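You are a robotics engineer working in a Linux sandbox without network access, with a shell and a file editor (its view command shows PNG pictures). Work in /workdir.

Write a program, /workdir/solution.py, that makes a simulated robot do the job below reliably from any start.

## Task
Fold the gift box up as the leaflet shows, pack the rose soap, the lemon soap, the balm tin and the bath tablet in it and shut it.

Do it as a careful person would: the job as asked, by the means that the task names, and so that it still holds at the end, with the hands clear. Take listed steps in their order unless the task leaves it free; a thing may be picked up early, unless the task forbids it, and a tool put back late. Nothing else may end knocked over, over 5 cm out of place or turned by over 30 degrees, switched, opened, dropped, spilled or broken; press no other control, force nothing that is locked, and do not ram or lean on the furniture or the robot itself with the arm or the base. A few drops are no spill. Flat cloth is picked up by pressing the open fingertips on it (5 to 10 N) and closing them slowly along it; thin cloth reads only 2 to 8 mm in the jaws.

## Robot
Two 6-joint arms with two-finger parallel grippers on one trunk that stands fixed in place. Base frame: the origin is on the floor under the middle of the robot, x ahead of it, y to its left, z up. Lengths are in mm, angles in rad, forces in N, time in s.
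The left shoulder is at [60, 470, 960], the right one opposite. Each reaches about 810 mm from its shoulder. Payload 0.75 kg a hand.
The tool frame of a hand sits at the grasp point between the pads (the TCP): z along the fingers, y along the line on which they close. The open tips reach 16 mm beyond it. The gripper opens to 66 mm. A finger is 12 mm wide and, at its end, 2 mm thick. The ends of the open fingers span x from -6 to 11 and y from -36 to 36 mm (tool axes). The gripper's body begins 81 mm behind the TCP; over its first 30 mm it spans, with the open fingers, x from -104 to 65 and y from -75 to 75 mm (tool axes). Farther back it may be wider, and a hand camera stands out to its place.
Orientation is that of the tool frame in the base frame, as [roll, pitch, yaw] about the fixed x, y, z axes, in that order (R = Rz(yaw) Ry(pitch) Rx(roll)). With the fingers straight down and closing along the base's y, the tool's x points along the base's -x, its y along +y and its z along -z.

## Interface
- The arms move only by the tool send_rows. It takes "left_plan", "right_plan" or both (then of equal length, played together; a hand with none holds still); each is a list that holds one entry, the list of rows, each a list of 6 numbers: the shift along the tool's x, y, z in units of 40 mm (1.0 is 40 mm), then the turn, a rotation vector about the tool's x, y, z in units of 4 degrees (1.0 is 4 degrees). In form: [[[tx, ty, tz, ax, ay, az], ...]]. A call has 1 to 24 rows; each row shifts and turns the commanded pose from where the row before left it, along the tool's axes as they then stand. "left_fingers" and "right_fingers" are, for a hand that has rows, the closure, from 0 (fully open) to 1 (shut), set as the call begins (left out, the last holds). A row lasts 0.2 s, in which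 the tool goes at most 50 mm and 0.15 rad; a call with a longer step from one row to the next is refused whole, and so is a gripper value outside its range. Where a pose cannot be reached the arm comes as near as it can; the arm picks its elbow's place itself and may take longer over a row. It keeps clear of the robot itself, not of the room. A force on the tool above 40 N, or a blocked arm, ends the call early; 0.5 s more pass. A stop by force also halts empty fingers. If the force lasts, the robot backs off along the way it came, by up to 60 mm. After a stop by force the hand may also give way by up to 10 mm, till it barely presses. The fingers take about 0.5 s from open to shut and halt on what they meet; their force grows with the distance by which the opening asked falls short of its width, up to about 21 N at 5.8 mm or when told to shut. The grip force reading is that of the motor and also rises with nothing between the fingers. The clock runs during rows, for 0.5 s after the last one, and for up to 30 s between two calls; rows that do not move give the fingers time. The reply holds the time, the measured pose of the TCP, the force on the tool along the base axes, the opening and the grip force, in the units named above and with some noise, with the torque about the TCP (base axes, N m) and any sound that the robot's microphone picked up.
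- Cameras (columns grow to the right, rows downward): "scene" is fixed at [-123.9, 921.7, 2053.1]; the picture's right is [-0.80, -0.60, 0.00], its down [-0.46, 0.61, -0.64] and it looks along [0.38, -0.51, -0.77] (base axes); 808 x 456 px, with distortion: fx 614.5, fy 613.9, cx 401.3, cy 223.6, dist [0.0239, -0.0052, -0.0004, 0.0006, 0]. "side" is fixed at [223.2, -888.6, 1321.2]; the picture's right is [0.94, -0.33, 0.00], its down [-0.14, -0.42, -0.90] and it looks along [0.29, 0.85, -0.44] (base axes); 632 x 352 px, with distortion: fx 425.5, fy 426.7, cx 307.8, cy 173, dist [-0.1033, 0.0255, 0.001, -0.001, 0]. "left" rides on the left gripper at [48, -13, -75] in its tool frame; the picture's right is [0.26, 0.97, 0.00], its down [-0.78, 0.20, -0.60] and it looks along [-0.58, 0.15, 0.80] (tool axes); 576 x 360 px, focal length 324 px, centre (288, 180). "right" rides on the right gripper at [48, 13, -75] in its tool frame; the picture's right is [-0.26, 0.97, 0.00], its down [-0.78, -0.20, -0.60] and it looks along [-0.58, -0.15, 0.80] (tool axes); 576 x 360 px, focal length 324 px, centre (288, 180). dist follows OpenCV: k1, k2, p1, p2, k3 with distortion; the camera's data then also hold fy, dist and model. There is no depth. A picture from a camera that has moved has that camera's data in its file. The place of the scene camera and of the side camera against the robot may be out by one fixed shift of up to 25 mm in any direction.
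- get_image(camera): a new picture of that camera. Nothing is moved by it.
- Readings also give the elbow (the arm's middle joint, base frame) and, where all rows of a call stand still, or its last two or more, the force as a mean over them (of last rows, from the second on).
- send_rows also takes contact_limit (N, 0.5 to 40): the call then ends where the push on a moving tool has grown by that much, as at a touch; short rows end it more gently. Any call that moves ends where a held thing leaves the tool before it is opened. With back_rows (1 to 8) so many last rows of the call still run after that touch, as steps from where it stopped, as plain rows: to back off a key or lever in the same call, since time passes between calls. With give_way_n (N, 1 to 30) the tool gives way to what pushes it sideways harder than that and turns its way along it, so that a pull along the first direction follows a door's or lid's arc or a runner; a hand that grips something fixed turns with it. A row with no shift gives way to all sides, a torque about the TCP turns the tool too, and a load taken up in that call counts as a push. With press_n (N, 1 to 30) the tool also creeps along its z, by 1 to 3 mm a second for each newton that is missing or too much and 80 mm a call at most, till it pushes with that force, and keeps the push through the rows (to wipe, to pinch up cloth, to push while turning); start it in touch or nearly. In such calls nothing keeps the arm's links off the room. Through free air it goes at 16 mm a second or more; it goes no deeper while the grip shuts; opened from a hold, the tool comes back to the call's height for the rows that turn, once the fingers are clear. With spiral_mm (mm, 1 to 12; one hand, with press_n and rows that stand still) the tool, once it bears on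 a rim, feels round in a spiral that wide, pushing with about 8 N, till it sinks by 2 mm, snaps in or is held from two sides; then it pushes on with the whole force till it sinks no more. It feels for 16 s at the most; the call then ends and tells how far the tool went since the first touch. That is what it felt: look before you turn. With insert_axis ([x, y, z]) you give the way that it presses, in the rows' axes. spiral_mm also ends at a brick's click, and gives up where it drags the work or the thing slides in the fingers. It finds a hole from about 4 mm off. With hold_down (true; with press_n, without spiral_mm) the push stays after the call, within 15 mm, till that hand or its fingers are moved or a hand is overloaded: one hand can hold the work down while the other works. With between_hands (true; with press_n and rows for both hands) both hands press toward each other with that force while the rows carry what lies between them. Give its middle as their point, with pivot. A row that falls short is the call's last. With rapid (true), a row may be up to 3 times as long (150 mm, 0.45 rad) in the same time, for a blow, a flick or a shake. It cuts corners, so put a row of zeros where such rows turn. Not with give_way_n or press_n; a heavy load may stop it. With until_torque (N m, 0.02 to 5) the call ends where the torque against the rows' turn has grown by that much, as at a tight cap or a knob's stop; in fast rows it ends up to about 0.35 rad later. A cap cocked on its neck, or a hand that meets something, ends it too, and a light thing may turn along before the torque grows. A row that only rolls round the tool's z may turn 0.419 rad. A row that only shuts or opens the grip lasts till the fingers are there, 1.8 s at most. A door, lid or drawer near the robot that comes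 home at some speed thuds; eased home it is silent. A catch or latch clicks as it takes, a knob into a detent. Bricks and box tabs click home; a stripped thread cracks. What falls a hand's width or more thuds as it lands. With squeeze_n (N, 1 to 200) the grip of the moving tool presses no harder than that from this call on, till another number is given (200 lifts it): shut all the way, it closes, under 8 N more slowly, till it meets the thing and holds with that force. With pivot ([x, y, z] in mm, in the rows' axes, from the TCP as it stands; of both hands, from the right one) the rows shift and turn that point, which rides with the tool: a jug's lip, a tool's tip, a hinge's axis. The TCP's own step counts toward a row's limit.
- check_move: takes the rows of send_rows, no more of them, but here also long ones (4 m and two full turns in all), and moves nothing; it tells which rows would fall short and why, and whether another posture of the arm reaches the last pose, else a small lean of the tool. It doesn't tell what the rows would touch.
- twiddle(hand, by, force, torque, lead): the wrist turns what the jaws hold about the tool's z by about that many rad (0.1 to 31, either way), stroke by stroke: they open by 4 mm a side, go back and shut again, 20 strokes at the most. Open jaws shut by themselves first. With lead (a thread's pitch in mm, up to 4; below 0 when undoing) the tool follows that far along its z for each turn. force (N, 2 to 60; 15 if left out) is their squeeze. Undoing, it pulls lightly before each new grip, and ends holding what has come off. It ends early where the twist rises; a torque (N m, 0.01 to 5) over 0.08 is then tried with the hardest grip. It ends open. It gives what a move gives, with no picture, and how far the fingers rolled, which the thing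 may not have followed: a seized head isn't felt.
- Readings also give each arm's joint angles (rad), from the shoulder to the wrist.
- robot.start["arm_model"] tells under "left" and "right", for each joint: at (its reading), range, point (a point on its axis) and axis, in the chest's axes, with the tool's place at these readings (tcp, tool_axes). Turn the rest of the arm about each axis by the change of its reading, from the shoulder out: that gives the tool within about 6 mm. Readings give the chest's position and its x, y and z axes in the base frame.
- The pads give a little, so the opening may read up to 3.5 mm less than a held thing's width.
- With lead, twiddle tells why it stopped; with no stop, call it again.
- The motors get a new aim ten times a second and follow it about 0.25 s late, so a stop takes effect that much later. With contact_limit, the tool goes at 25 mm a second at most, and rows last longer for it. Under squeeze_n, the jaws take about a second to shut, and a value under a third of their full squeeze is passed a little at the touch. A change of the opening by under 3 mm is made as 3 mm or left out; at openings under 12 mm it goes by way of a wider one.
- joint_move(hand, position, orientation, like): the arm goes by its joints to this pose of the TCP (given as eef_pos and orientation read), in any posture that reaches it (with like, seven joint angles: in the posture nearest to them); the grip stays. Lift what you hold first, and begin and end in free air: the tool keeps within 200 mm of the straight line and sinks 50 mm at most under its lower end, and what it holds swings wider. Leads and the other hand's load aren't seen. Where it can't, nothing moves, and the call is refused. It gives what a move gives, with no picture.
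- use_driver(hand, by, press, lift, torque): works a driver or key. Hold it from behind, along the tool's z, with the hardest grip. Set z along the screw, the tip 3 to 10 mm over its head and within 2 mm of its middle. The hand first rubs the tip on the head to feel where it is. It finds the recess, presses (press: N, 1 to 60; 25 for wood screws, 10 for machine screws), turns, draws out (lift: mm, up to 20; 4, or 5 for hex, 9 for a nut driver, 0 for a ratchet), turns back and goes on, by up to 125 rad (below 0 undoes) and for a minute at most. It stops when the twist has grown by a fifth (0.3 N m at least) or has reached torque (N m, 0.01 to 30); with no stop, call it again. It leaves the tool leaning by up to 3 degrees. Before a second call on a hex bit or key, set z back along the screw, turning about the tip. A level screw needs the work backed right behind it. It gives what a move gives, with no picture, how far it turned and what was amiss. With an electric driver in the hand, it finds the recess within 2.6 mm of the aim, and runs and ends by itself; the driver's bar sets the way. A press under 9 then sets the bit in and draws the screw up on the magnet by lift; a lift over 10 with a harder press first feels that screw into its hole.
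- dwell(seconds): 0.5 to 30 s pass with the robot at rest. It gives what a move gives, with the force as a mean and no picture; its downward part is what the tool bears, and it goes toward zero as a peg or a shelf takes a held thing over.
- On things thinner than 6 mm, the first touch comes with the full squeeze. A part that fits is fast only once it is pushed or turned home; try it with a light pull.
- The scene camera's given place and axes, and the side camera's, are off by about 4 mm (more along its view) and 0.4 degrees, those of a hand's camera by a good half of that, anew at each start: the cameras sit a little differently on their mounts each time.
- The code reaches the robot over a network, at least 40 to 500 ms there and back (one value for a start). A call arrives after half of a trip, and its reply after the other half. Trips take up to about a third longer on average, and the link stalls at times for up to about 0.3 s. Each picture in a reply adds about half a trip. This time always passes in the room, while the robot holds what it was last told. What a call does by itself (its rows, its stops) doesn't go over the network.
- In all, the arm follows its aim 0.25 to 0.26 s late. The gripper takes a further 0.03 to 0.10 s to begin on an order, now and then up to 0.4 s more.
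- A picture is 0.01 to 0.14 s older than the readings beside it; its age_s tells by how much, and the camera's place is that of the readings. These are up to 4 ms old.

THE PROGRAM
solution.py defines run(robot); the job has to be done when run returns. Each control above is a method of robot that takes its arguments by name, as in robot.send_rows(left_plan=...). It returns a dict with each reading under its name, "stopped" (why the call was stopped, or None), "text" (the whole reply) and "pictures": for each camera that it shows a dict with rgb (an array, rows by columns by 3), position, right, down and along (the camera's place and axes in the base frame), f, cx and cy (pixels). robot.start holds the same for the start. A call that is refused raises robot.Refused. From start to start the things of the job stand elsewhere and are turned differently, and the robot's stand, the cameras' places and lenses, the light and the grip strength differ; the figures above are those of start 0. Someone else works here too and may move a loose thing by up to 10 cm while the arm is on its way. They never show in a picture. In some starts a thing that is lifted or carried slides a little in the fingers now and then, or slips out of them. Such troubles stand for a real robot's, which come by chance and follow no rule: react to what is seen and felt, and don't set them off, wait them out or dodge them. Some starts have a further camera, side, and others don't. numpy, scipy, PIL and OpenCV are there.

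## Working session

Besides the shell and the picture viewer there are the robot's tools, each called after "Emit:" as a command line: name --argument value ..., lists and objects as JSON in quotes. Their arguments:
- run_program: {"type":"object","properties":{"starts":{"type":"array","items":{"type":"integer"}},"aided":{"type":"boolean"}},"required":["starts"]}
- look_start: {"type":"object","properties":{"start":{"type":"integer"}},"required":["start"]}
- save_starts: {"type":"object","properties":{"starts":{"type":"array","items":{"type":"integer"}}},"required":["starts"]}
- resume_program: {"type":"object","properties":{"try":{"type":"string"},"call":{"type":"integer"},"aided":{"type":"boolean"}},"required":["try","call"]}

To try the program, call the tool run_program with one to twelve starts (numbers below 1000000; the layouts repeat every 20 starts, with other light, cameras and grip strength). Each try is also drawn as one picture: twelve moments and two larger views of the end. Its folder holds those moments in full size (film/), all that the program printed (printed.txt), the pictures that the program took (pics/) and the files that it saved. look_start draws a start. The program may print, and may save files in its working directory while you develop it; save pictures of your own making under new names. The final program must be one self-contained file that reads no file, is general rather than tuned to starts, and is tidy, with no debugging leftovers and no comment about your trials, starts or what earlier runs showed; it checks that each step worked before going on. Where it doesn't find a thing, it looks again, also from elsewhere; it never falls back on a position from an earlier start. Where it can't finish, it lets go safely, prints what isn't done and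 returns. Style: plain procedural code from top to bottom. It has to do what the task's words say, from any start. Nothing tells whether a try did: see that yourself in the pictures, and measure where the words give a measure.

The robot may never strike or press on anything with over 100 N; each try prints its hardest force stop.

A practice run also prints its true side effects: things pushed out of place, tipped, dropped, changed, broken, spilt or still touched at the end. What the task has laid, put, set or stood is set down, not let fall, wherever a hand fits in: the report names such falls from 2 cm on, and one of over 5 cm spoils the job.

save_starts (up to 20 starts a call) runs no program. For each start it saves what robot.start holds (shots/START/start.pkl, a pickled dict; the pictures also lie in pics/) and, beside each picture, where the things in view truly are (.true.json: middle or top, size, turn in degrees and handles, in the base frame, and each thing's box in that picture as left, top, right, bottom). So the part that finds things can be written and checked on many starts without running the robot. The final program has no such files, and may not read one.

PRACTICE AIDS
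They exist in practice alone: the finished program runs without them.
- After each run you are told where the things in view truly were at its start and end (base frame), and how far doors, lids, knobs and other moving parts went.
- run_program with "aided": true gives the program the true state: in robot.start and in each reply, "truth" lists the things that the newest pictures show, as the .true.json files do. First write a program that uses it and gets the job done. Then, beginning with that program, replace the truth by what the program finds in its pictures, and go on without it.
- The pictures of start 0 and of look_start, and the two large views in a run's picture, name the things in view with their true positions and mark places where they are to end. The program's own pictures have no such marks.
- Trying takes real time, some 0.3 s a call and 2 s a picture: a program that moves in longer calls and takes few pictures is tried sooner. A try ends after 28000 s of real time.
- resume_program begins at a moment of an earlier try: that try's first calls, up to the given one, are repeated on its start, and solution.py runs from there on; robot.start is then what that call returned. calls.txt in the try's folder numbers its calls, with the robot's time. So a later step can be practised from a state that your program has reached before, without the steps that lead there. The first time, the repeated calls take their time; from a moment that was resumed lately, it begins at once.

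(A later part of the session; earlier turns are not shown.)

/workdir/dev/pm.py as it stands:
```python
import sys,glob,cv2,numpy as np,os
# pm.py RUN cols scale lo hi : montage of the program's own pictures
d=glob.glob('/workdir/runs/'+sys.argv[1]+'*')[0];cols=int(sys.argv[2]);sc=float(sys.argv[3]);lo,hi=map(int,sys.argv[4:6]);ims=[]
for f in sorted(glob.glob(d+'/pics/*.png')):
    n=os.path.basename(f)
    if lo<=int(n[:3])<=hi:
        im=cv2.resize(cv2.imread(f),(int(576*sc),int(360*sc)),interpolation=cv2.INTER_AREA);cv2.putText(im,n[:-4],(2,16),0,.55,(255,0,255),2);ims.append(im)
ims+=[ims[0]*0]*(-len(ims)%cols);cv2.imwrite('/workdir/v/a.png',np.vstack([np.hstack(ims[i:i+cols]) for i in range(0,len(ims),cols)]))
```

Emit:
run_program --starts '[140,141,142,143,144,145,146,147,148,149]'

```text
start 140: the program ran to its end; ended at 1030 s after 428 calls; force stops 0; side effects: none; picture: runs/147_start140/film.png
truly, at the start (base frame, mm): gift box middle [532.0, -156.0, 839.0], turned -173.0 degrees; rose soap middle [555.0, 175.0, 847.0], turned -71.0 degrees; gift box inside top [532.0, -158.0, 841.0], turned -173.0 degrees; lemon soap middle [451.0, 73.0, 847.0], turned -69.0 degrees; balm tin middle [529.0, 85.0, 847.0], turned -6.0 degrees; bath tablet middle [468.0, 184.0, 847.0], turned 10.0 degrees; gift box right front ear middle [422.0, -64.0, 839.0], turned to -0.0 degrees (shut 90.0, open 0.0); gift box right side middle [435.0, -168.0, 839.0], turned to 0.0 degrees (shut 90.0, open 0.0); gift box front wall middle [519.0, -54.0, 839.0], turned to -0.0 degrees (shut 90.0, open 0.0); gift box wall top middle [516.0, -29.0, 839.0], turned to 0.0 degrees (shut 90.0, open 0.0); gift box right back ear middle [448.0, -270.0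, 839.0], turned to 0.0 degrees (shut 90.0, open 0.0); gift box inner wall middle [513.0, -5.0, 839.0], turned to 0.0 degrees (shut 90.0, open 0.0); gift box back wall middle [545.0, -258.0, 839.0], turned to -0.0 degrees (shut 90.0, open 0.0); gift box left front ear middle [616.0, -39.0, 839.0], turned to -0.0 degrees (shut 90.0, open 0.0); gift box left side middle [630.0, -144.0, 839.0], turned to 0.0 degrees (shut 90.0, open 0.0); gift box right lid wing middle [470.0, -370.0, 839.0], turned to 0.0 degrees (shut 90.0, open 0.0)
truly, at the end (base frame, mm): gift box middle [439.0, 61.0, 839.0], turned -179.0 degrees; rose soap middle [468.0, 26.0, 850.0], turned -89.0 degrees; gift box inside top [439.0, 59.0, 841.0], turned -179.0 degrees; lemon soap middle [408.0, 25.0, 850.0], turned -89.0 degrees; balm tin middle [409.0, 85.0, 850.0], turned -26.0 degrees; bath tablet middle [468.0, 85.0, 850.0], turned 11.0 degrees; gift box right front ear middle [388.0, 138.0, 861.0], turned to 89.5 degrees (shut 90.0, open 0.0); gift box wall top middle [438.0, 139.0, 883.0], turned to 88.8 degrees (shut 90.0, open 0.0); gift box front wall middle [437.0, 143.0, 861.0], turned to 89.4 degrees (shut 90.0, open 0.0); gift box inner wall middle [438.0, 136.0, 861.0], turned to 91.8 degrees (shut 90.0, open 0.0); gift box lid flap middle [438.0, 132.0, 865.0], turned to 85.8 degrees (shut 90.0, open 0.0); gift box left front ear middle [487.0, 140.0, 861.0], turned to 89.5 degrees (shut 90.0, open 0.0); wax pot's bail middle [675.0, -480.0, 899.0], turned to -0.0 degrees (shut 0.0, open 180.0); gift box right side middle [363.0, 59.0, 861.0], turned to 89.0 degrees (shut 90.0, open 0.0); gift box right lid wing middle [368.0, 55.0, 866.0], turned to 90.6 degrees (shut 90.0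, open 0.0)
truly, parts that move: gift box right front ear turns from 90 (shut) to 0 (open) degrees: -0 at the start, -69.5 to 163.1 on the way, 89.5 at the end; gift box right side turns from 90 (shut) to 0 (open) degrees: 0 at the start, 0 to 158 on the way, 89 at the end; gift box front wall turns from 90 (shut) to 0 (open) degrees: -0 at the start, -0 to 89.8 on the way, 89.4 at the end; gift box wall top turns from 90 (shut) to 0 (open) degrees: 0 at the start, -0.1 to 116.4 on the way, 88.8 at the end; gift box right back ear turns from 90 (shut) to 0 (open) degrees: 0 at the start, -65 to 163.6 on the way, 89.3 at the end; gift box inner wall turns from 90 (shut) to 0 (open) degrees: 0 at the start, 0 to 106.6 on the way, 91.8 at the end; gift box back wall turns from 90 (shut) to 0 (open) degrees: -0 at the start, -1.3 to 90.6 on the way, 87.8 at the end; gift box left front ear turns from 90 (shut) to 0 (open) degrees: -0 at the start, -69.3 to 163.5 on the way, 89.5 at the end
The box is folded, packed and shut.

start 141: the program ran to its end; ended at 1048 s after 412 calls; force stops 0; side effects: none; picture: runs/147_start141/film.png
truly, at the start (base frame, mm): gift box middle [529.0, -156.0, 839.0], turned -172.0 degrees; rose soap middle [530.0, 162.0, 847.0], turned -100.0 degrees; gift box inside top [529.0, -158.0, 841.0], turned -172.0 degrees; lemon soap middle [453.0, 98.0, 847.0], turned -86.0 degrees; balm tin middle [557.0, 71.0, 847.0], turned 4.0 degrees; bath tablet middle [455.0, 170.0, 847.0], turned 14.0 degrees; gift box right front ear middle [418.0, -64.0, 839.0], turned to -0.0 degrees (shut 90.0, open 0.0); gift box right side middle [432.0, -169.0, 839.0], turned to 0.0 degrees (shut 90.0, open 0.0); gift box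 front wall middle [516.0, -54.0, 839.0], turned to -0.0 degrees (shut 90.0, open 0.0); gift box right back ear middle [446.0, -271.0, 839.0], turned to 0.0 degrees (shut 90.0, open 0.0); gift box wall top middle [512.0, -29.0, 839.0], turned to 0.0 degrees (shut 90.0, open 0.0); gift box inner wall middle [509.0, -5.0, 839.0], turned to 0.0 degrees (shut 90.0, open 0.0); gift box back wall middle [543.0, -258.0, 839.0], turned to -0.0 degrees (shut 90.0, open 0.0); gift box right lid wing middle [469.0, -370.0, 839.0], turned to 0.0 degrees (shut 90.0, open 0.0); gift box left front ear middle [612.0, -39.0, 839.0], turned to -0.0 degrees (shut 90.0, open 0.0); gift box left side middle [627.0, -143.0, 839.0], turned to 0.0 degrees (shut 90.0, open 0.0)
truly, at the end (base frame, mm): gift box middle [441.0, 63.0, 839.0], turned -178.0 degrees; rose soap middle [472.0, 31.0, 850.0], turned -89.0 degrees; gift box inside top [441.0, 61.0, 841.0], turned -178.0 degrees; lemon soap middle [410.0, 30.0, 850.0], turned -89.0 degrees; balm tin middle [410.0, 86.0, 850.0], turned -33.0 degrees; bath tablet middle [468.0, 88.0, 850.0], turned 14.0 degrees; gift box right front ear middle [389.0, 140.0, 861.0], turned to 89.5 degrees (shut 90.0, open 0.0); gift box wall top middle [439.0, 141.0, 883.0], turned to 89.1 degrees (shut 90.0, open 0.0); gift box front wall middle [439.0, 145.0, 861.0], turned to 89.4 degrees (shut 90.0, open 0.0); gift box inner wall middle [439.0, 138.0, 861.0], turned to 91.5 degrees (shut 90.0, open 0.0); gift box lid flap middle [439.0, 134.0, 865.0], turned to 86.5 degrees (shut 90.0, open 0.0); gift box left front ear middle [489.0, 143.0, 861.0], turned to 89.5 degrees (shut 90.0, open 0.0); gift box right side middle [364.0, 61.0, 861.0],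 turned to 89.1 degrees (shut 90.0, open 0.0); wax pot's bail middle [675.0, -480.0, 899.0], turned to -0.0 degrees (shut 0.0, open 180.0); gift box right lid wing middle [370.0, 58.0, 866.0], turned to 91.9 degrees (shut 90.0, open 0.0)
truly, parts that move: gift box right front ear turns from 90 (shut) to 0 (open) degrees: -0 at the start, -68.9 to 163.1 on the way, 89.5 at the end; gift box right side turns from 90 (shut) to 0 (open) degrees: 0 at the start, 0 to 157.9 on the way, 89.1 at the end; gift box front wall turns from 90 (shut) to 0 (open) degrees: -0 at the start, -0 to 91.1 on the way, 89.4 at the end; gift box right back ear turns from 90 (shut) to 0 (open) degrees: 0 at the start, -64.1 to 169 on the way, 89.4 at the end; gift box wall top turns from 90 (shut) to 0 (open) degrees: 0 at the start, -0.1 to 115.3 on the way, 89.1 at the end; gift box inner wall turns from 90 (shut) to 0 (open) degrees: 0 at the start, 0 to 97.5 on the way, 91.5 at the end; gift box back wall turns from 90 (shut) to 0 (open) degrees: -0 at the start, -1.3 to 90.6 on the way, 88.5 at the end; gift box right lid wing turns from 90 (shut) to 0 (open) degrees: 0 at the start, 0 to 172 on the way, 91.9 at the end
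The box is folded, packed and shut.

start 142: the program ran to its end; ended at 1059 s after 460 calls; force stops 0; side effects: none; picture: runs/147_start142/film.png
truly, at the start (base frame, mm): gift box middle [384.0, -101.0, 839.0], turned -171.0 degrees; rose soap middle [444.0, 224.0, 847.0], turned -110.0 degrees; gift box inside top [384.0, -103.0, 841.0], turned -171.0 degrees; lemon soap middle [360.0, 144.0, 847.0], turned -77.0 degrees; balm tin middle [444.0, 143.0, 847.0], turned 8.0 degrees; bath tablet middle [351.0, 236.0, 847.0], turned -13.0 degrees; gift box right front ear middle [271.0, -12.0, 839.0], turned to -0.0 degrees (shut 90.0, open 0.0); gift box right side middle [287.0, -117.0, 839.0], turned to 0.0 degrees (shut 90.0, open 0.0); gift box front wall middle [368.0, 1.0, 839.0], turned to -0.0 degrees (shut 90.0, open 0.0); gift box wall top middle [364.0, 25.0, 839.0], turned to 0.0 degrees (shut 90.0, open 0.0); gift box inner wall middle [361.0, 49.0, 839.0], turned to 0.0 degrees (shut 90.0, open 0.0); gift box right back ear middle [303.0, -218.0, 839.0], turned to 0.0 degrees (shut 90.0, open 0.0); gift box left front ear middle [465.0, 18.0, 839.0], turned to -0.0 degrees (shut 90.0, open 0.0); gift box back wall middle [400.0, -204.0, 839.0], turned to -0.0 degrees (shut 90.0, open 0.0); gift box left side middle [481.0, -86.0, 839.0], turned to 0.0 degrees (shut 90.0, open 0.0); gift box left back ear middle [496.0, -188.0, 839.0], turned to 0.0 degrees (shut 90.0, open 0.0)
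truly, at the end (base frame, mm): gift box middle [391.0, 64.0, 839.0], turned -179.0 degrees; rose soap middle [420.0, 31.0, 850.0], turned -89.0 degrees; gift box inside top [391.0, 62.0, 841.0], turned -179.0 degrees; lemon soap middle [360.0, 32.0, 850.0], turned -89.0 degrees; balm tin middle [359.0, 85.0, 850.0], turned 9.0 degrees; bath tablet middle [420.0, 89.0, 850.0], turned -8.0 degrees; wax pot's bail middle [575.0, -430.0, 899.0], turned to -0.0 degrees (shut 0.0, open 180.0); gift box right front ear middle [340.0, 142.0, 861.0], turned to 89.5 degrees (shut 90.0, open 0.0); gift box wall top middle [390.0, 143.0, 883.0], turned to 88.7 degrees (shut 90.0, open 0.0); UV steriliser start button middle [543.0, 300.0, 868.0], slid to -0.0 (shut 0.0, open 2.0); UV steriliser lid middle [599.0, 370.0, 905.0], turned to -0.0 degrees (shut 0.0, open 105.0); gift box front wall middle [390.0, 146.0, 861.0], turned to 89.4 degrees (shut 90.0, open 0.0); gift box inner wall middle [390.0, 139.0, 861.0], turned to 91.9 degrees (shut 90.0, open 0.0); gift box lid flap middle [390.0, 135.0, 865.0], turned to 84.9 degrees (shut 90.0, open 0.0); gift box left front ear middle [440.0, 143.0, 861.0], turned to 89.5 degrees (shut 90.0, open 0.0); UV steriliser middle [600.0, 370.0, 868.0], turned -90.0 degrees
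truly, parts that move: gift box right front ear turns from 90 (shut) to 0 (open) degrees: -0 at the start, -66.7 to 164.3 on the way, 89.5 at the end; gift box right side turns from 90 (shut) to 0 (open) degrees: 0 at the start, 0 to 157.2 on the way, 89.1 at the end; gift box front wall turns from 90 (shut) to 0 (open) degrees: -0 at the start, -0 to 90 on the way, 89.4 at the end; gift box wall top turns from 90 (shut) to 0 (open) degrees: 0 at the start, 0 to 118.6 on the way, 88.7 at the end; gift box inner wall turns from 90 (shut) to 0 (open) degrees: 0 at the start, 0 to 109.7 on the way, 91.9 at the end; gift box right back ear turns from 90 (shut) to 0 (open) degrees: 0 at the start, -64.3 to 164.6 on the way, 89.3 at the end; gift box left front ear turns from 90 (shut) to 0 (open) degrees: -0 at the start, -72.1 to 163.6 on the way, 89.5 at the end; gift box back wall turns from 90 (shut) to 0 (open) degrees: -0 at the start, -1.5 to 90.6 on the way, 86.9 at the end
The box is folded, packed and shut.

start 143: the program ran to its end; ended at 1094 s after 467 calls; force stops 0; side effects: none; picture: runs/147_start143/film.png
truly, at the start (base frame, mm): gift box middle [382.0, -101.0, 839.0], turned -176.0 degrees; rose soap middle [408.0, 237.0, 847.0], turned -88.0 degrees; gift box inside top [382.0, -103.0, 841.0], turned -176.0 degrees; lemon soap middle [317.0, 146.0, 847.0], turned -88.0 degrees; balm tin middle [408.0, 141.0, 847.0], turned 4.0 degrees; bath tablet middle [307.0, 236.0, 847.0], turned -11.0 degrees; gift box right front ear middle [277.0, -2.0, 839.0], turned to -0.0 degrees (shut 90.0, open 0.0); gift box right side middle [284.0, -107.0, 839.0], turned to 0.0 degrees (shut 90.0, open 0.0); UV steriliser lid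 middle [549.0, 370.0, 905.0], turned to -0.0 degrees (shut 0.0, open 105.0); UV steriliser start button middle [494.0, 300.0, 868.0], slid to -0.0 (shut 0.0, open 2.0); gift box front wall middle [375.0, 2.0, 839.0], turned to -0.0 degrees (shut 90.0, open 0.0); gift box wall top middle [374.0, 27.0, 839.0], turned to 0.0 degrees (shut 90.0, open 0.0); gift box inner wall middle [372.0, 52.0, 839.0], turned to 0.0 degrees (shut 90.0, open 0.0); UV steriliser middle [550.0, 370.0, 868.0], turned -90.0 degrees; gift box right back ear middle [292.0, -210.0, 839.0], turned to 0.0 degrees (shut 90.0, open 0.0); gift box left front ear middle [473.0, 11.0, 839.0], turned to -0.0 degrees (shut 90.0, open 0.0)
truly, at the end (base frame, mm): gift box middle [337.0, 55.0, 839.0], turned -179.0 degrees; rose soap middle [365.0, 24.0, 850.0], turned -89.0 degrees; gift box inside top [337.0, 53.0, 841.0], turned -179.0 degrees; lemon soap middle [304.0, 20.0, 850.0], turned -89.0 degrees; balm tin middle [306.0, 79.0, 850.0], turned 7.0 degrees; bath tablet middle [365.0, 81.0, 850.0], turned -7.0 degrees; wax pot's bail middle [525.0, -430.0, 899.0], turned to -0.0 degrees (shut 0.0, open 180.0); UV steriliser lid middle [564.0, 370.0, 905.0], turned to 0.0 degrees (shut 0.0, open 105.0); UV steriliser start button middle [512.0, 297.0, 868.0], slid to -0.0 (shut 0.0, open 2.0); gift box wall top middle [336.0, 134.0, 883.0], turned to 85.8 degrees (shut 90.0, open 0.0); wax pot middle [560.0, -430.0, 871.0], turned -90.0 degrees; gift box right front ear middle [286.0, 133.0, 861.0], turned to 89.5 degrees (shut 90.0, open 0.0); gift box front wall middle [336.0, 137.0, 861.0], turned to 89.4 degrees (shut 90.0, open 0.0); UV steriliser middle [565.0, 370.0, 868.0], turned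 -87.0 degrees; gift box inner wall middle [336.0, 130.0, 862.0], turned to 93.9 degrees (shut 90.0, open 0.0); gift box lid flap middle [336.0, 126.0, 866.0], turned to 86.3 degrees (shut 90.0, open 0.0)
truly, parts that move: gift box right front ear turns from 90 (shut) to 0 (open) degrees: -0 at the start, -58 to 166.5 on the way, 89.5 at the end; gift box right side turns from 90 (shut) to 0 (open) degrees: 0 at the start, 0 to 155.2 on the way, 89 at the end; UV steriliser lid turns from 0 (shut) to 105 (open) degrees: -0 at the start, -0 to -0 on the way, 0 at the end; UV steriliser start button slides from 0 (shut) to 2 (open) mm: -0 at the start, -0 to -0 on the way, -0 at the end; gift box front wall turns from 90 (shut) to 0 (open) degrees: -0 at the start, -0 to 89.9 on the way, 89.4 at the end; gift box wall top turns from 90 (shut) to 0 (open) degrees: 0 at the start, 0 to 120.9 on the way, 85.8 at the end; gift box inner wall turns from 90 (shut) to 0 (open) degrees: 0 at the start, 0 to 108.8 on the way, 93.9 at the end; gift box right back ear turns from 90 (shut) to 0 (open) degrees: 0 at the start, -57.9 to 165.9 on the way, 89.2 at the end
The box is folded, packed and shut.

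start 144: the program ran to its end; ended at 1005 s after 427 calls; force stops 0; side effects: none; picture: runs/147_start144/film.png
truly, at the start (base frame, mm): gift box middle [335.0, -254.0, 839.0], turned -169.0 degrees; rose soap middle [393.0, 54.0, 847.0], turned -87.0 degrees; gift box inside top [335.0, -255.0, 841.0], turned -169.0 degrees; lemon soap middle [304.0, -17.0, 847.0], turned -83.0 degrees; balm tin middle [404.0, -11.0, 847.0], turned 5.0 degrees; bath tablet middle [320.0, 83.0, 847.0], turned -5.0 degrees; gift box front wall middle [316.0, -152.0, 839.0], turned to -0.0 degrees (shut 90.0, open 0.0); gift box left side middle [431.0, -236.0, 839.0], turned to 0.0 degrees (shut 90.0, open 0.0); gift box wall top middle [311.0, -128.0, 839.0], turned to 0.0 degrees (shut 90.0, open 0.0); gift box right side middle [238.0, -272.0, 839.0], turned to 0.0 degrees (shut 90.0, open 0.0); gift box left front ear middle [412.0, -132.0, 839.0], turned to -0.0 degrees (shut 90.0, open 0.0); gift box back wall middle [354.0, -355.0, 839.0], turned to -0.0 degrees (shut 90.0, open 0.0); gift box inner wall middle [307.0, -104.0, 839.0], turned to 0.0 degrees (shut 90.0, open 0.0); gift box right front ear middle [219.0, -168.0, 839.0], turned to -0.0 degrees (shut 90.0, open 0.0); gift box leaflet middle [586.0, -166.0, 977.0], turned -90.0 degrees; gift box left back ear middle [450.0, -336.0, 839.0], turned to 0.0 degrees (shut 90.0, open 0.0)
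truly, at the end (base frame, mm): gift box middle [340.0, 55.0, 839.0], turned -179.0 degrees; rose soap middle [369.0, 24.0, 850.0], turned -88.0 degrees; gift box inside top [340.0, 53.0, 841.0], turned -179.0 degrees; lemon soap middle [311.0, 20.0, 850.0], turned -88.0 degrees; balm tin middle [308.0, 79.0, 850.0], turned 8.0 degrees; bath tablet middle [369.0, 82.0, 850.0], turned -4.0 degrees; wax pot's bail middle [525.0, -580.0, 899.0], turned to -0.0 degrees (shut 0.0, open 180.0); gift box wall top middle [339.0, 133.0, 883.0], turned to 85.9 degrees (shut 90.0, open 0.0); gift box right front ear middle [289.0, 133.0, 861.0], turned to 89.5 degrees (shut 90.0, open 0.0); gift box front wall middle [339.0, 137.0, 861.0], turned to 89.4 degrees (shut 90.0, open 0.0); gift box inner wall middle [339.0, 130.0, 862.0], turned to 94.0 degrees (shut 90.0, open 0.0); gift box lid flap middle [339.0, 125.0, 866.0], turned to 85.6 degrees (shut 90.0, open 0.0); gift box left front ear middle [389.0, 134.0, 861.0], turned to 89.5 degrees (shut 90.0, open 0.0); spectacles middle [580.0, -450.0, 848.0], turned -90.0 degrees; UV steriliser lid middle [549.0, 220.0, 905.0], turned to -0.0 degrees (shut 0.0, open 105.0); wax pot middle [560.0, -580.0, 871.0], turned -90.0 degrees
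truly, parts that move: gift box front wall turns from 90 (shut) to 0 (open) degrees: -0 at the start, -0 to 91.1 on the way, 89.4 at the end; gift box left side turns from 90 (shut) to 0 (open) degrees: 0 at the start, 0 to 159.7 on the way, 88.8 at the end; gift box wall top turns from 90 (shut) to 0 (open) degrees: 0 at the start, -0.1 to 118.3 on the way, 85.9 at the end; gift box right side turns from 90 (shut) to 0 (open) degrees: 0 at the start, 0 to 157.1 on the way, 89.1 at the end; gift box left front ear turns from 90 (shut) to 0 (open) degrees: -0 at the start, -74.4 to 164.2 on the way, 89.5 at the end; gift box back wall turns from 90 (shut) to 0 (open) degrees: -0 at the start, -1.5 to 90.6 on the way, 86.7 at the end; gift box inner wall turns from 90 (shut) to 0 (open) degrees: 0 at the start, 0 to 106.7 on the way, 94 at the end; gift box right front ear turns from 90 (shut) to 0 (open) degrees: -0 at the start, -66.5 to 165.1 on the way, 89.5 at the end
The box is folded, packed and shut.

start 145: the program ran to its end; ended at 937 s after 405 calls; force stops 0; side effects: none; picture: runs/147_start145/film.png
truly, at the start (base frame, mm): gift box middle [410.0, -100.0, 839.0], turned 180.0 degrees; rose soap middle [441.0, 216.0, 847.0], turned -105.0 degrees; gift box inside top [410.0, -102.0, 841.0], turned 180.0 degrees; lemon soap middle [341.0, 139.0, 847.0], turned -80.0 degrees; balm tin middle [426.0, 142.0, 847.0], turned -7.0 degrees; bath tablet middle [355.0, 224.0, 847.0], turned -4.0 degrees; gift box right front ear middle [312.0, 5.0, 839.0], turned to -0.0 degrees (shut 90.0, open 0.0); gift box right side middle [312.0, -100.0, 839.0], turned to 0.0 degrees (shut 90.0, open 0.0); gift box front wall middle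 [410.0, 3.0, 839.0], turned to -0.0 degrees (shut 90.0, open 0.0); gift box wall top middle [410.0, 28.0, 839.0], turned to 0.0 degrees (shut 90.0, open 0.0); gift box inner wall middle [410.0, 52.0, 839.0], turned to 0.0 degrees (shut 90.0, open 0.0); gift box right back ear middle [312.0, -203.0, 839.0], turned to 0.0 degrees (shut 90.0, open 0.0); gift box back wall middle [410.0, -204.0, 839.0], turned to -0.0 degrees (shut 90.0, open 0.0); gift box left front ear middle [508.0, 5.0, 839.0], turned to -0.0 degrees (shut 90.0, open 0.0); gift box left side middle [508.0, -100.0, 839.0], turned to 0.0 degrees (shut 90.0, open 0.0); gift box right lid wing middle [322.0, -304.0, 839.0], turned to 0.0 degrees (shut 90.0, open 0.0)
truly, at the end (base frame, mm): gift box middle [391.0, 60.0, 839.0], turned -180.0 degrees; rose soap middle [420.0, 27.0, 850.0], turned -90.0 degrees; gift box inside top [391.0, 59.0, 841.0], turned -180.0 degrees; lemon soap middle [360.0, 26.0, 850.0], turned -89.0 degrees; balm tin middle [360.0, 86.0, 850.0], turned -7.0 degrees; bath tablet middle [419.0, 88.0, 850.0], turned -4.0 degrees; wax pot's bail middle [575.0, -430.0, 899.0], turned to -0.0 degrees (shut 0.0, open 180.0); gift box wall top middle [391.0, 139.0, 883.0], turned to 86.9 degrees (shut 90.0, open 0.0); gift box right front ear middle [341.0, 138.0, 861.0], turned to 89.5 degrees (shut 90.0, open 0.0); UV steriliser lid middle [599.0, 370.0, 905.0], turned to -0.0 degrees (shut 0.0, open 105.0); gift box front wall middle [391.0, 142.0, 861.0], turned to 89.4 degrees (shut 90.0, open 0.0); gift box inner wall middle [391.0, 136.0, 862.0], turned to 93.7 degrees (shut 90.0, open 0.0); gift box lid flap middle [391.0, 132.0, 866.0], turned to 88.5 degrees (shut 90.0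, open 0.0); UV steriliser middle [600.0, 370.0, 868.0], turned -90.0 degrees; wax pot middle [610.0, -430.0, 871.0], turned -90.0 degrees; gift box left front ear middle [440.0, 139.0, 861.0], turned to 89.5 degrees (shut 90.0, open 0.0)
truly, parts that move: gift box right front ear turns from 90 (shut) to 0 (open) degrees: -0 at the start, -70.3 to 164.5 on the way, 89.5 at the end; gift box right side turns from 90 (shut) to 0 (open) degrees: 0 at the start, 0 to 158.3 on the way, 89 at the end; gift box front wall turns from 90 (shut) to 0 (open) degrees: -0 at the start, -0 to 90.2 on the way, 89.4 at the end; gift box wall top turns from 90 (shut) to 0 (open) degrees: 0 at the start, 0 to 112.8 on the way, 86.9 at the end; gift box inner wall turns from 90 (shut) to 0 (open) degrees: 0 at the start, 0 to 107.1 on the way, 93.7 at the end; gift box right back ear turns from 90 (shut) to 0 (open) degrees: 0 at the start, -65.3 to 167.3 on the way, 89.5 at the end; gift box back wall turns from 90 (shut) to 0 (open) degrees: -0 at the start, -1.6 to 90.6 on the way, 89.8 at the end; gift box left front ear turns from 90 (shut) to 0 (open) degrees: -0 at the start, -69.9 to 165.3 on the way, 89.5 at the end
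The box is folded, packed and shut.

start 146: the program ran to its end; ended at 1031 s after 447 calls; force stops 0; side effects: none; picture: runs/147_start146/film.png
truly, at the start (base frame, mm): gift box middle [366.0, -205.0, 839.0], turned -176.0 degrees; rose soap middle [400.0, 134.0, 847.0], turned -86.0 degrees; gift box inside top [366.0, -207.0, 841.0], turned -176.0 degrees; lemon soap middle [323.0, 42.0, 847.0], turned -84.0 degrees; balm tin middle [392.0, 39.0, 847.0], turned 3.0 degrees; bath tablet middle [321.0, 109.0, 847.0], turned 4.0 degrees; gift box right side middle [268.0, -212.0, 839.0], turned to 0.0 degrees (shut 90.0, open 0.0); gift box left side middle [464.0, -198.0, 839.0], turned to 0.0 degrees (shut 90.0, open 0.0); gift box back wall middle [374.0, -308.0, 839.0], turned to -0.0 degrees (shut 90.0, open 0.0); gift box front wall middle [359.0, -102.0, 839.0], turned to -0.0 degrees (shut 90.0, open 0.0); gift box wall top middle [357.0, -77.0, 839.0], turned to 0.0 degrees (shut 90.0, open 0.0); gift box right back ear middle [276.0, -314.0, 839.0], turned to 0.0 degrees (shut 90.0, open 0.0); gift box left back ear middle [471.0, -300.0, 839.0], turned to 0.0 degrees (shut 90.0, open 0.0); gift box right front ear middle [261.0, -107.0, 839.0], turned to -0.0 degrees (shut 90.0, open 0.0); UV steriliser start button middle [494.0, 200.0, 868.0], slid to -0.0 (shut 0.0, open 2.0); gift box left front ear middle [456.0, -93.0, 839.0], turned to -0.0 degrees (shut 90.0, open 0.0)
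truly, at the end (base frame, mm): gift box middle [340.0, 58.0, 839.0], turned 180.0 degrees; rose soap middle [378.0, 101.0, 850.0], turned -87.0 degrees; gift box inside top [340.0, 57.0, 841.0], turned 180.0 degrees; lemon soap middle [306.0, 25.0, 850.0], turned -91.0 degrees; balm tin middle [308.0, 85.0, 850.0], turned 3.0 degrees; bath tablet middle [368.0, 53.0, 850.0], turned 6.0 degrees; wax pot's bail middle [525.0, -530.0, 899.0], turned to -0.0 degrees (shut 0.0, open 180.0); gift box wall top middle [340.0, 137.0, 883.0], turned to 88.0 degrees (shut 90.0, open 0.0); UV steriliser lid middle [549.0, 270.0, 905.0], turned to -0.0 degrees (shut 0.0, open 105.0); gift box right front ear middle [290.0, 137.0, 861.0], turned to 89.5 degrees (shut 90.0, open 0.0); gift box front wall middle [340.0, 140.0, 861.0], turned to 89.3 degrees (shut 90.0, open 0.0); wax pot middle [560.0, -530.0, 871.0], turned -90.0 degrees; gift box inner wall middle [340.0, 133.0, 862.0], turned to 91.7 degrees (shut 90.0, open 0.0); gift box lid flap middle [340.0, 129.0, 866.0], turned to 86.0 degrees (shut 90.0, open 0.0); spectacles middle [580.0, -400.0, 848.0], turned -90.0 degrees; UV steriliser start button middle [494.0, 200.0, 868.0], slid to -0.0 (shut 0.0, open 2.0)
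truly, parts that move: gift box right side turns from 90 (shut) to 0 (open) degrees: 0 at the start, 0 to 157.2 on the way, 89.1 at the end; gift box left side turns from 90 (shut) to 0 (open) degrees: 0 at the start, 0 to 159.6 on the way, 88.9 at the end; gift box back wall turns from 90 (shut) to 0 (open) degrees: -0 at the start, -1.5 to 90.6 on the way, 86.8 at the end; gift box front wall turns from 90 (shut) to 0 (open) degrees: -0 at the start, -0 to 89.5 on the way, 89.3 at the end; gift box wall top turns from 90 (shut) to 0 (open) degrees: 0 at the start, -0.1 to 117 on the way, 88 at the end; gift box right back ear turns from 90 (shut) to 0 (open) degrees: 0 at the start, -61.2 to 170 on the way, 89.3 at the end; gift box left back ear turns from 90 (shut) to 0 (open) degrees: 0 at the start, -67.5 to 167.6 on the way, 89.3 at the end; gift box right front ear turns from 90 (shut) to 0 (open) degrees: -0 at the start, -66.8 to 165.5 on the way, 89.5 at the end
The box is folded, packed and shut.

start 147: the program ran to its end; ended at 1034 s after 435 calls; force stops 1, the hardest at 40 N; side effects: none; picture: runs/147_start147/film.png
truly, at the start (base frame, mm): gift box middle [410.0, -200.0, 839.0], turned 180.0 degrees; rose soap middle [425.0, 133.0, 847.0], turned -74.0 degrees; gift box inside top [410.0, -202.0, 841.0], turned 180.0 degrees; lemon soap middle [355.0, 33.0, 847.0], turned -89.0 degrees; balm tin middle [439.0, 38.0, 847.0], turned -26.0 degrees; bath tablet middle [354.0, 130.0, 847.0], turned -15.0 degrees; gift box right side middle [312.0, -200.0, 839.0], turned to 0.0 degrees (shut 90.0, open 0.0); gift box right front ear middle [312.0, -95.0, 839.0], turned to -0.0 degrees (shut 90.0, open 0.0);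 gift box front wall middle [410.0, -97.0, 839.0], turned to -0.0 degrees (shut 90.0, open 0.0); gift box wall top middle [410.0, -72.0, 839.0], turned to 0.0 degrees (shut 90.0, open 0.0); gift box inner wall middle [410.0, -48.0, 839.0], turned to 0.0 degrees (shut 90.0, open 0.0); gift box right back ear middle [312.0, -303.0, 839.0], turned to 0.0 degrees (shut 90.0, open 0.0); gift box back wall middle [410.0, -304.0, 839.0], turned to -0.0 degrees (shut 90.0, open 0.0); gift box left side middle [508.0, -200.0, 839.0], turned to 0.0 degrees (shut 90.0, open 0.0); gift box left front ear middle [508.0, -95.0, 839.0], turned to -0.0 degrees (shut 90.0, open 0.0); UV steriliser start button middle [543.0, 200.0, 868.0], slid to -0.0 (shut 0.0, open 2.0)
truly, at the end (base frame, mm): gift box middle [386.0, 57.0, 839.0], turned 179.0 degrees; rose soap middle [415.0, 27.0, 850.0], turned -91.0 degrees; gift box inside top [386.0, 55.0, 841.0], turned 179.0 degrees; lemon soap middle [354.0, 25.0, 850.0], turned -89.0 degrees; balm tin middle [355.0, 81.0, 850.0], turned -28.0 degrees; bath tablet middle [415.0, 84.0, 850.0], turned -14.0 degrees; wax pot's bail middle [575.0, -530.0, 899.0], turned to -0.0 degrees (shut 0.0, open 180.0); gift box wall top middle [387.0, 135.0, 883.0], turned to 89.8 degrees (shut 90.0, open 0.0); gift box right front ear middle [337.0, 135.0, 861.0], turned to 89.5 degrees (shut 90.0, open 0.0); gift box front wall middle [387.0, 138.0, 861.0], turned to 89.4 degrees (shut 90.0, open 0.0); gift box inner wall middle [387.0, 132.0, 861.0], turned to 90.8 degrees (shut 90.0, open 0.0); gift box lid flap middle [386.0, 127.0, 865.0], turned to 84.9 degrees (shut 90.0, open 0.0); gift box left front ear middle [436.0, 134.0, 861.0],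 turned to 89.5 degrees (shut 90.0, open 0.0); UV steriliser lid middle [599.0, 270.0, 905.0], turned to -0.0 degrees (shut 0.0, open 105.0); UV steriliser start button middle [543.0, 200.0, 868.0], slid to -0.0 (shut 0.0, open 2.0); wax pot middle [610.0, -530.0, 871.0], turned -90.0 degrees
truly, parts that move: gift box right side turns from 90 (shut) to 0 (open) degrees: 0 at the start, 0 to 148.6 on the way, 89.1 at the end; gift box right front ear turns from 90 (shut) to 0 (open) degrees: -0 at the start, -40 to 166.7 on the way, 89.5 at the end; gift box front wall turns from 90 (shut) to 0 (open) degrees: -0 at the start, -0 to 89.9 on the way, 89.4 at the end; gift box wall top turns from 90 (shut) to 0 (open) degrees: 0 at the start, 0 to 109.7 on the way, 89.8 at the end; gift box inner wall turns from 90 (shut) to 0 (open) degrees: 0 at the start, 0 to 107.2 on the way, 90.8 at the end; gift box right back ear turns from 90 (shut) to 0 (open) degrees: 0 at the start, -40 to 166.2 on the way, 89.3 at the end; gift box back wall turns from 90 (shut) to 0 (open) degrees: -0 at the start, -1.5 to 90.6 on the way, 86.9 at the end; gift box left side turns from 90 (shut) to 0 (open) degrees: 0 at the start, 0 to 155.2 on the way, 89.1 at the end
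The box is folded, packed and shut.

start 148: the program ran to its end; ended at 1005 s after 409 calls; force stops 0; side effects: none; picture: runs/147_start148/film.png
truly, at the start (base frame, mm): gift box middle [506.0, -102.0, 839.0], turned -174.0 degrees; rose soap middle [534.0, 238.0, 847.0], turned -75.0 degrees; gift box inside top [507.0, -104.0, 841.0], turned -174.0 degrees; lemon soap middle [446.0, 140.0, 847.0], turned -83.0 degrees; balm tin middle [543.0, 137.0, 847.0], turned -11.0 degrees; bath tablet middle [454.0, 218.0, 847.0], turned -18.0 degrees; gift box right side middle [409.0, -112.0, 839.0], turned to 0.0 degrees (shut 90.0, open 0.0); gift box right front ear middle [398.0, -7.0, 839.0], turned to -0.0 degrees (shut 90.0, open 0.0); gift box right back ear middle [419.0, -214.0, 839.0], turned to 0.0 degrees (shut 90.0, open 0.0); gift box front wall middle [496.0, 1.0, 839.0], turned to -0.0 degrees (shut 90.0, open 0.0); gift box wall top middle [494.0, 25.0, 839.0], turned to 0.0 degrees (shut 90.0, open 0.0); gift box back wall middle [517.0, -205.0, 839.0], turned to -0.0 degrees (shut 90.0, open 0.0); gift box inner wall middle [491.0, 50.0, 839.0], turned to 0.0 degrees (shut 90.0, open 0.0); gift box right lid wing middle [439.0, -314.0, 839.0], turned to 0.0 degrees (shut 90.0, open 0.0); gift box left side middle [604.0, -92.0, 839.0], turned to 0.0 degrees (shut 90.0, open 0.0); gift box lid middle [526.0, -302.0, 839.0], turned to 0.0 degrees (shut 90.0, open 0.0)
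truly, at the end (base frame, mm): gift box middle [444.0, 62.0, 839.0], turned -179.0 degrees; rose soap middle [473.0, 25.0, 850.0], turned -88.0 degrees; gift box inside top [444.0, 61.0, 841.0], turned -179.0 degrees; lemon soap middle [413.0, 28.0, 850.0], turned -89.0 degrees; balm tin middle [413.0, 86.0, 850.0], turned -27.0 degrees; bath tablet middle [472.0, 87.0, 850.0], turned -17.0 degrees; gift box right front ear middle [393.0, 140.0, 861.0], turned to 89.5 degrees (shut 90.0, open 0.0); gift box wall top middle [443.0, 141.0, 883.0], turned to 87.8 degrees (shut 90.0, open 0.0); gift box front wall middle [443.0, 144.0, 861.0], turned to 89.4 degrees (shut 90.0, open 0.0); gift box inner wall middle [443.0, 138.0, 862.0], turned to 92.8 degrees (shut 90.0, open 0.0); gift box lid flap middle [443.0, 133.0, 866.0], turned to 85.0 degrees (shut 90.0, open 0.0); gift box left front ear middle [493.0, 142.0, 861.0], turned to 89.5 degrees (shut 90.0, open 0.0); wax pot's bail middle [675.0, -430.0, 899.0], turned to -0.0 degrees (shut 0.0, open 180.0); gift box right side middle [367.0, 61.0, 861.0], turned to 89.1 degrees (shut 90.0, open 0.0); gift box right lid wing middle [373.0, 57.0, 866.0], turned to 92.5 degrees (shut 90.0, open 0.0)
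truly, parts that move: gift box right side turns from 90 (shut) to 0 (open) degrees: 0 at the start, 0 to 158.2 on the way, 89.1 at the end; gift box right front ear turns from 90 (shut) to 0 (open) degrees: -0 at the start, -70.1 to 163.4 on the way, 89.5 at the end; gift box right back ear turns from 90 (shut) to 0 (open) degrees: 0 at the start, -64.4 to 166.1 on the way, 89.3 at the end; gift box front wall turns from 90 (shut) to 0 (open) degrees: -0 at the start, -0 to 89.9 on the way, 89.4 at the end; gift box wall top turns from 90 (shut) to 0 (open) degrees: 0 at the start, 0 to 115.7 on the way, 87.8 at the end; gift box back wall turns from 90 (shut) to 0 (open) degrees: -0 at the start, -1.4 to 90.6 on the way, 86.8 at the end; gift box inner wall turns from 90 (shut) to 0 (open) degrees: 0 at the start, 0 to 109.2 on the way, 92.8 at the end; gift box right lid wing turns from 90 (shut) to 0 (open) degrees: 0 at the start, 0 to 172 on the way, 92.5 at the end
The box is folded, packed and shut.

start 149: the program ran to its end; ended at 1028 s after 431 calls; force stops 0; side effects: none; picture: runs/147_start149/film.png
truly, at the start (base frame, mm): gift box middle [332.0, -98.0, 839.0], turned 178.0 degrees; rose soap middle [404.0, 240.0, 847.0], turned -98.0 degrees; gift box inside top [332.0, -100.0, 841.0], turned 178.0 degrees; lemon soap middle [296.0, 146.0, 847.0], turned -85.0 degrees; balm tin middle [387.0, 149.0, 847.0], turned 1.0 degrees; bath tablet middle [288.0, 227.0, 847.0], turned 8.0 degrees; gift box right side middle [234.0, -94.0, 839.0], turned to 0.0 degrees (shut 90.0, open 0.0); gift box right front ear middle [239.0, 11.0, 839.0], turned to -0.0 degrees (shut 90.0, open 0.0); gift box front wall middle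 [337.0, 5.0, 839.0], turned to -0.0 degrees (shut 90.0, open 0.0); gift box wall top middle [338.0, 30.0, 839.0], turned to 0.0 degrees (shut 90.0, open 0.0); gift box inner wall middle [339.0, 54.0, 839.0], turned to 0.0 degrees (shut 90.0, open 0.0); UV steriliser start button middle [494.0, 300.0, 868.0], slid to -0.0 (shut 0.0, open 2.0); gift box right back ear middle [230.0, -197.0, 839.0], turned to 0.0 degrees (shut 90.0, open 0.0); gift box left side middle [430.0, -102.0, 839.0], turned to 0.0 degrees (shut 90.0, open 0.0); gift box back wall middle [328.0, -201.0, 839.0], turned to -0.0 degrees (shut 90.0, open 0.0); gift box left front ear middle [435.0, 3.0, 839.0], turned to -0.0 degrees (shut 90.0, open 0.0)
truly, at the end (base frame, mm): gift box middle [338.0, 60.0, 839.0], turned -178.0 degrees; rose soap middle [368.0, 28.0, 850.0], turned -88.0 degrees; gift box inside top [338.0, 58.0, 841.0], turned -178.0 degrees; lemon soap middle [308.0, 27.0, 850.0], turned -88.0 degrees; balm tin middle [308.0, 85.0, 850.0], turned -1.0 degrees; bath tablet middle [366.0, 87.0, 850.0], turned 11.0 degrees; wax pot's bail middle [525.0, -430.0, 899.0], turned to -0.0 degrees (shut 0.0, open 180.0); UV steriliser lid middle [549.0, 370.0, 905.0], turned to -0.0 degrees (shut 0.0, open 105.0); gift box wall top middle [336.0, 138.0, 883.0], turned to 87.4 degrees (shut 90.0, open 0.0); UV steriliser middle [550.0, 370.0, 868.0], turned -90.0 degrees; wax pot middle [560.0, -430.0, 871.0], turned -90.0 degrees; gift box right front ear middle [286.0, 137.0, 861.0], turned to 89.5 degrees (shut 90.0, open 0.0); gift box front wall middle [336.0, 142.0, 861.0], turned to 89.4 degrees (shut 90.0, open 0.0); gift box inner wall middle [336.0, 135.0, 862.0], turned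 to 93.2 degrees (shut 90.0, open 0.0); gift box lid flap middle [336.0, 132.0, 865.0], turned to 88.4 degrees (shut 90.0, open 0.0); gift box left front ear middle [386.0, 140.0, 861.0], turned to 89.5 degrees (shut 90.0, open 0.0)
truly, parts that move: gift box right side turns from 90 (shut) to 0 (open) degrees: 0 at the start, 0 to 158.3 on the way, 89 at the end; gift box right front ear turns from 90 (shut) to 0 (open) degrees: -0 at the start, -70.2 to 165.2 on the way, 89.5 at the end; gift box front wall turns from 90 (shut) to 0 (open) degrees: -0 at the start, -0 to 91.3 on the way, 89.4 at the end; gift box wall top turns from 90 (shut) to 0 (open) degrees: 0 at the start, 0 to 116.6 on the way, 87.4 at the end; gift box inner wall turns from 90 (shut) to 0 (open) degrees: 0 at the start, 0 to 111.1 on the way, 93.2 at the end; UV steriliser start button slides from 0 (shut) to 2 (open) mm: -0 at the start, -0 to -0 on the way, -0 at the end; gift box right back ear turns from 90 (shut) to 0 (open) degrees: 0 at the start, -67.1 to 166.6 on the way, 89.5 at the end; gift box left side turns from 90 (shut) to 0 (open) degrees: 0 at the start, 0 to 159.5 on the way, 89 at the end
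The box is folded, packed and shut.
```

```bash
cd /workdir; python3 dev/ends.py 147_ ; cat dev/ends.py; for s in 143 146 147; do grep -v -E "send_rows$|get_image$|joint_move$" runs/147_start$s/calls.txt | head; echo "$s: $(grep -n joint_move runs/147_start$s/calls.txt | tr '\n' ';')"; done; for d in runs/147_*; do echo "$d $(grep -c joint_move $d/calls.txt)"; done
```

```text
import sys,glob,cv2,numpy as np,os
# ends.py PREFIX : the program's last picture of each try
ds=sorted(sum((glob.glob('/workdir/runs/'+p+'*') for p in sys.argv[1:]),[]));ims=[]
for d in ds:
    f=sorted(glob.glob(d+'/pics/*.png')+glob.glob(d+'/pics/*.jpg'))[-1]
    im=cv2.resize(cv2.imread(f),(432,270),interpolation=cv2.INTER_AREA);cv2.putText(im,os.path.basename(d)[4:],(2,16),0,.55,(255,0,255),2);ims.append(im)
ims+=[ims[0]*0]*(-len(ims)%3);cv2.imwrite('/workdir/v/a.png',np.vstack([np.hstack(ims[i:i+3]) for i in range(0,len(ims),3)]))
143: 1:1 0.9 s joint_move;2:2 1.8 s joint_move;
146: 1:1 0.8 s joint_move;2:2 1.6 s joint_move;263:263 577.1 s joint_move;264:264 577.9 s joint_move;
147: 1:1 0.8 s joint_move;2:2 1.7 s joint_move;88:88 205.0 s joint_move;89:89 205.8 s joint_move;
runs/147_start140 6
runs/147_start141 4
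runs/147_start142 8
runs/147_start143 2
runs/147_start144 2
runs/147_start145 2
runs/147_start146 4
runs/147_start147 4
runs/147_start148 2
runs/147_start149 2
```

View /workdir/v/a.png

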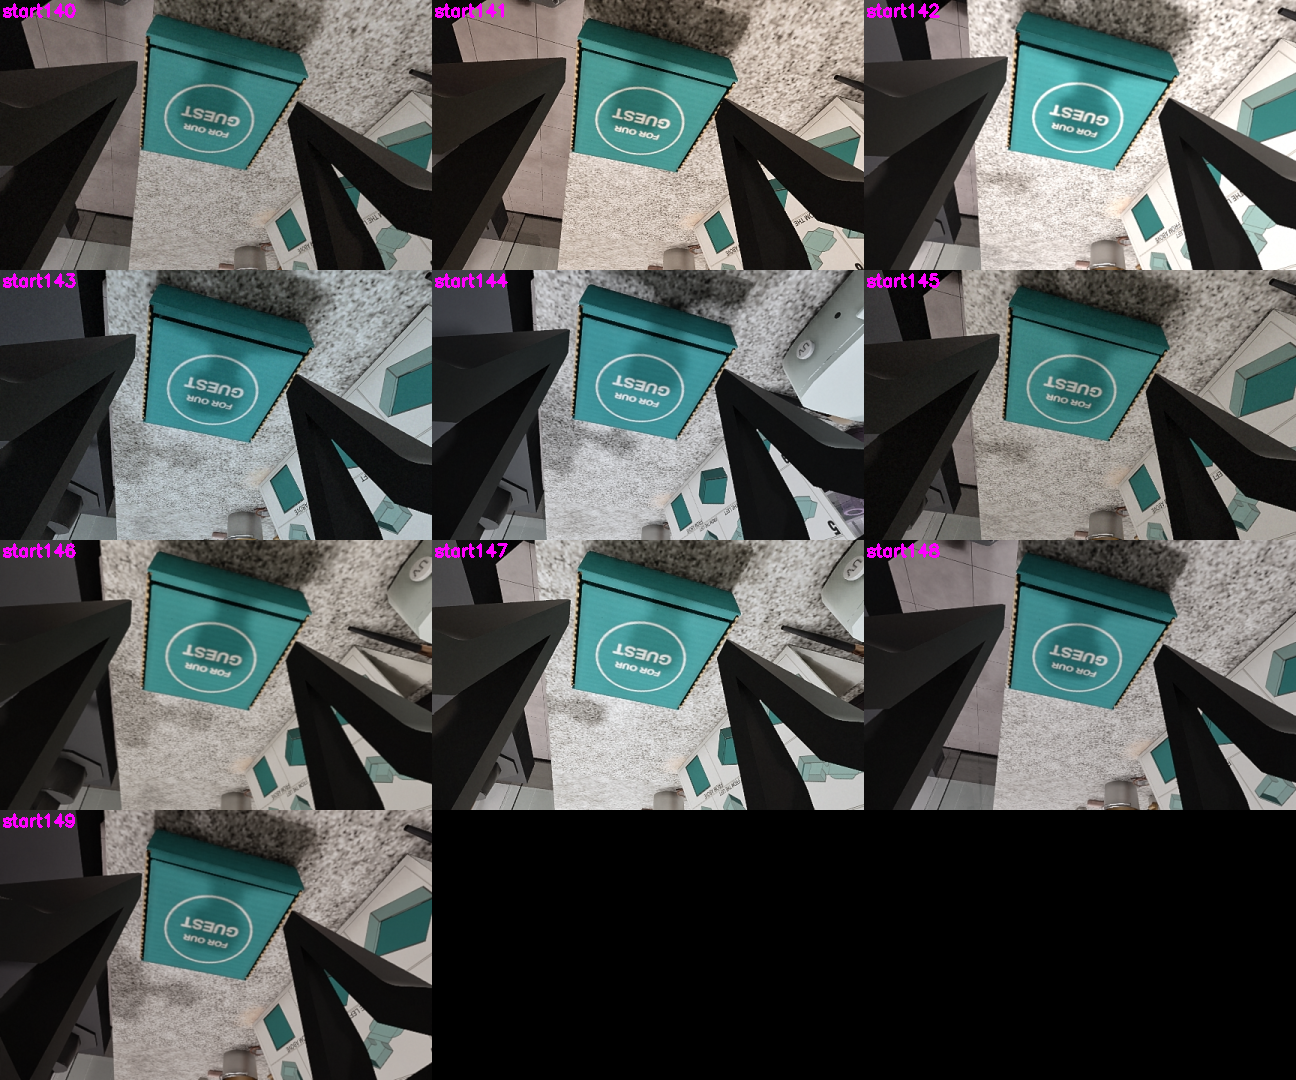

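```bash
cd /workdir && ls runs/147_start143/pics | grep png | tr '\n' ' ' | sed 's/_left.png/l/g;s/_right.png/r/g;s/_scene.png/s/g'; echo; ls runs/147_start146/pics | grep png | tail -22 | tr '\n' ' '; python3 dev/pm.py 147_start143 4 0.55 34 120
```

```text
000l 000r 000s 000_side.png 003s 007l 011l 015l 018l 022r 026r 030r 033r 035s 037l 040s 042l 050l 053l 055l 058l 062l 064l 067l 069l 072l 074l 077s 079l 081l 084l 087l 089l 092l 094l 103l 111l 119l 138r 151r 157r 164r 175r 177r 195r 202r 209r 222r 224r 237r 248r 252l 265l 267l 280l 285r 302l 314l 345l 352r 362r 372r 374r 384r 394r 397r 406r 417r 419r 428r 439l 441l 443l 450l 454l 461l 463l 470l 474l 481l 484r 513l 518l 
342_right.png 352_right.png 363_right.png 365_right.png 375_right.png 386_right.png 388_right.png 398_right.png 409_left.png 411_left.png 413_left.png 420_left.png 423_left.png 431_left.png 433_left.png 440_left.png 443_left.png 452_left.png 460_left.png 463_right.png 492_left.png 498_left.png 
```

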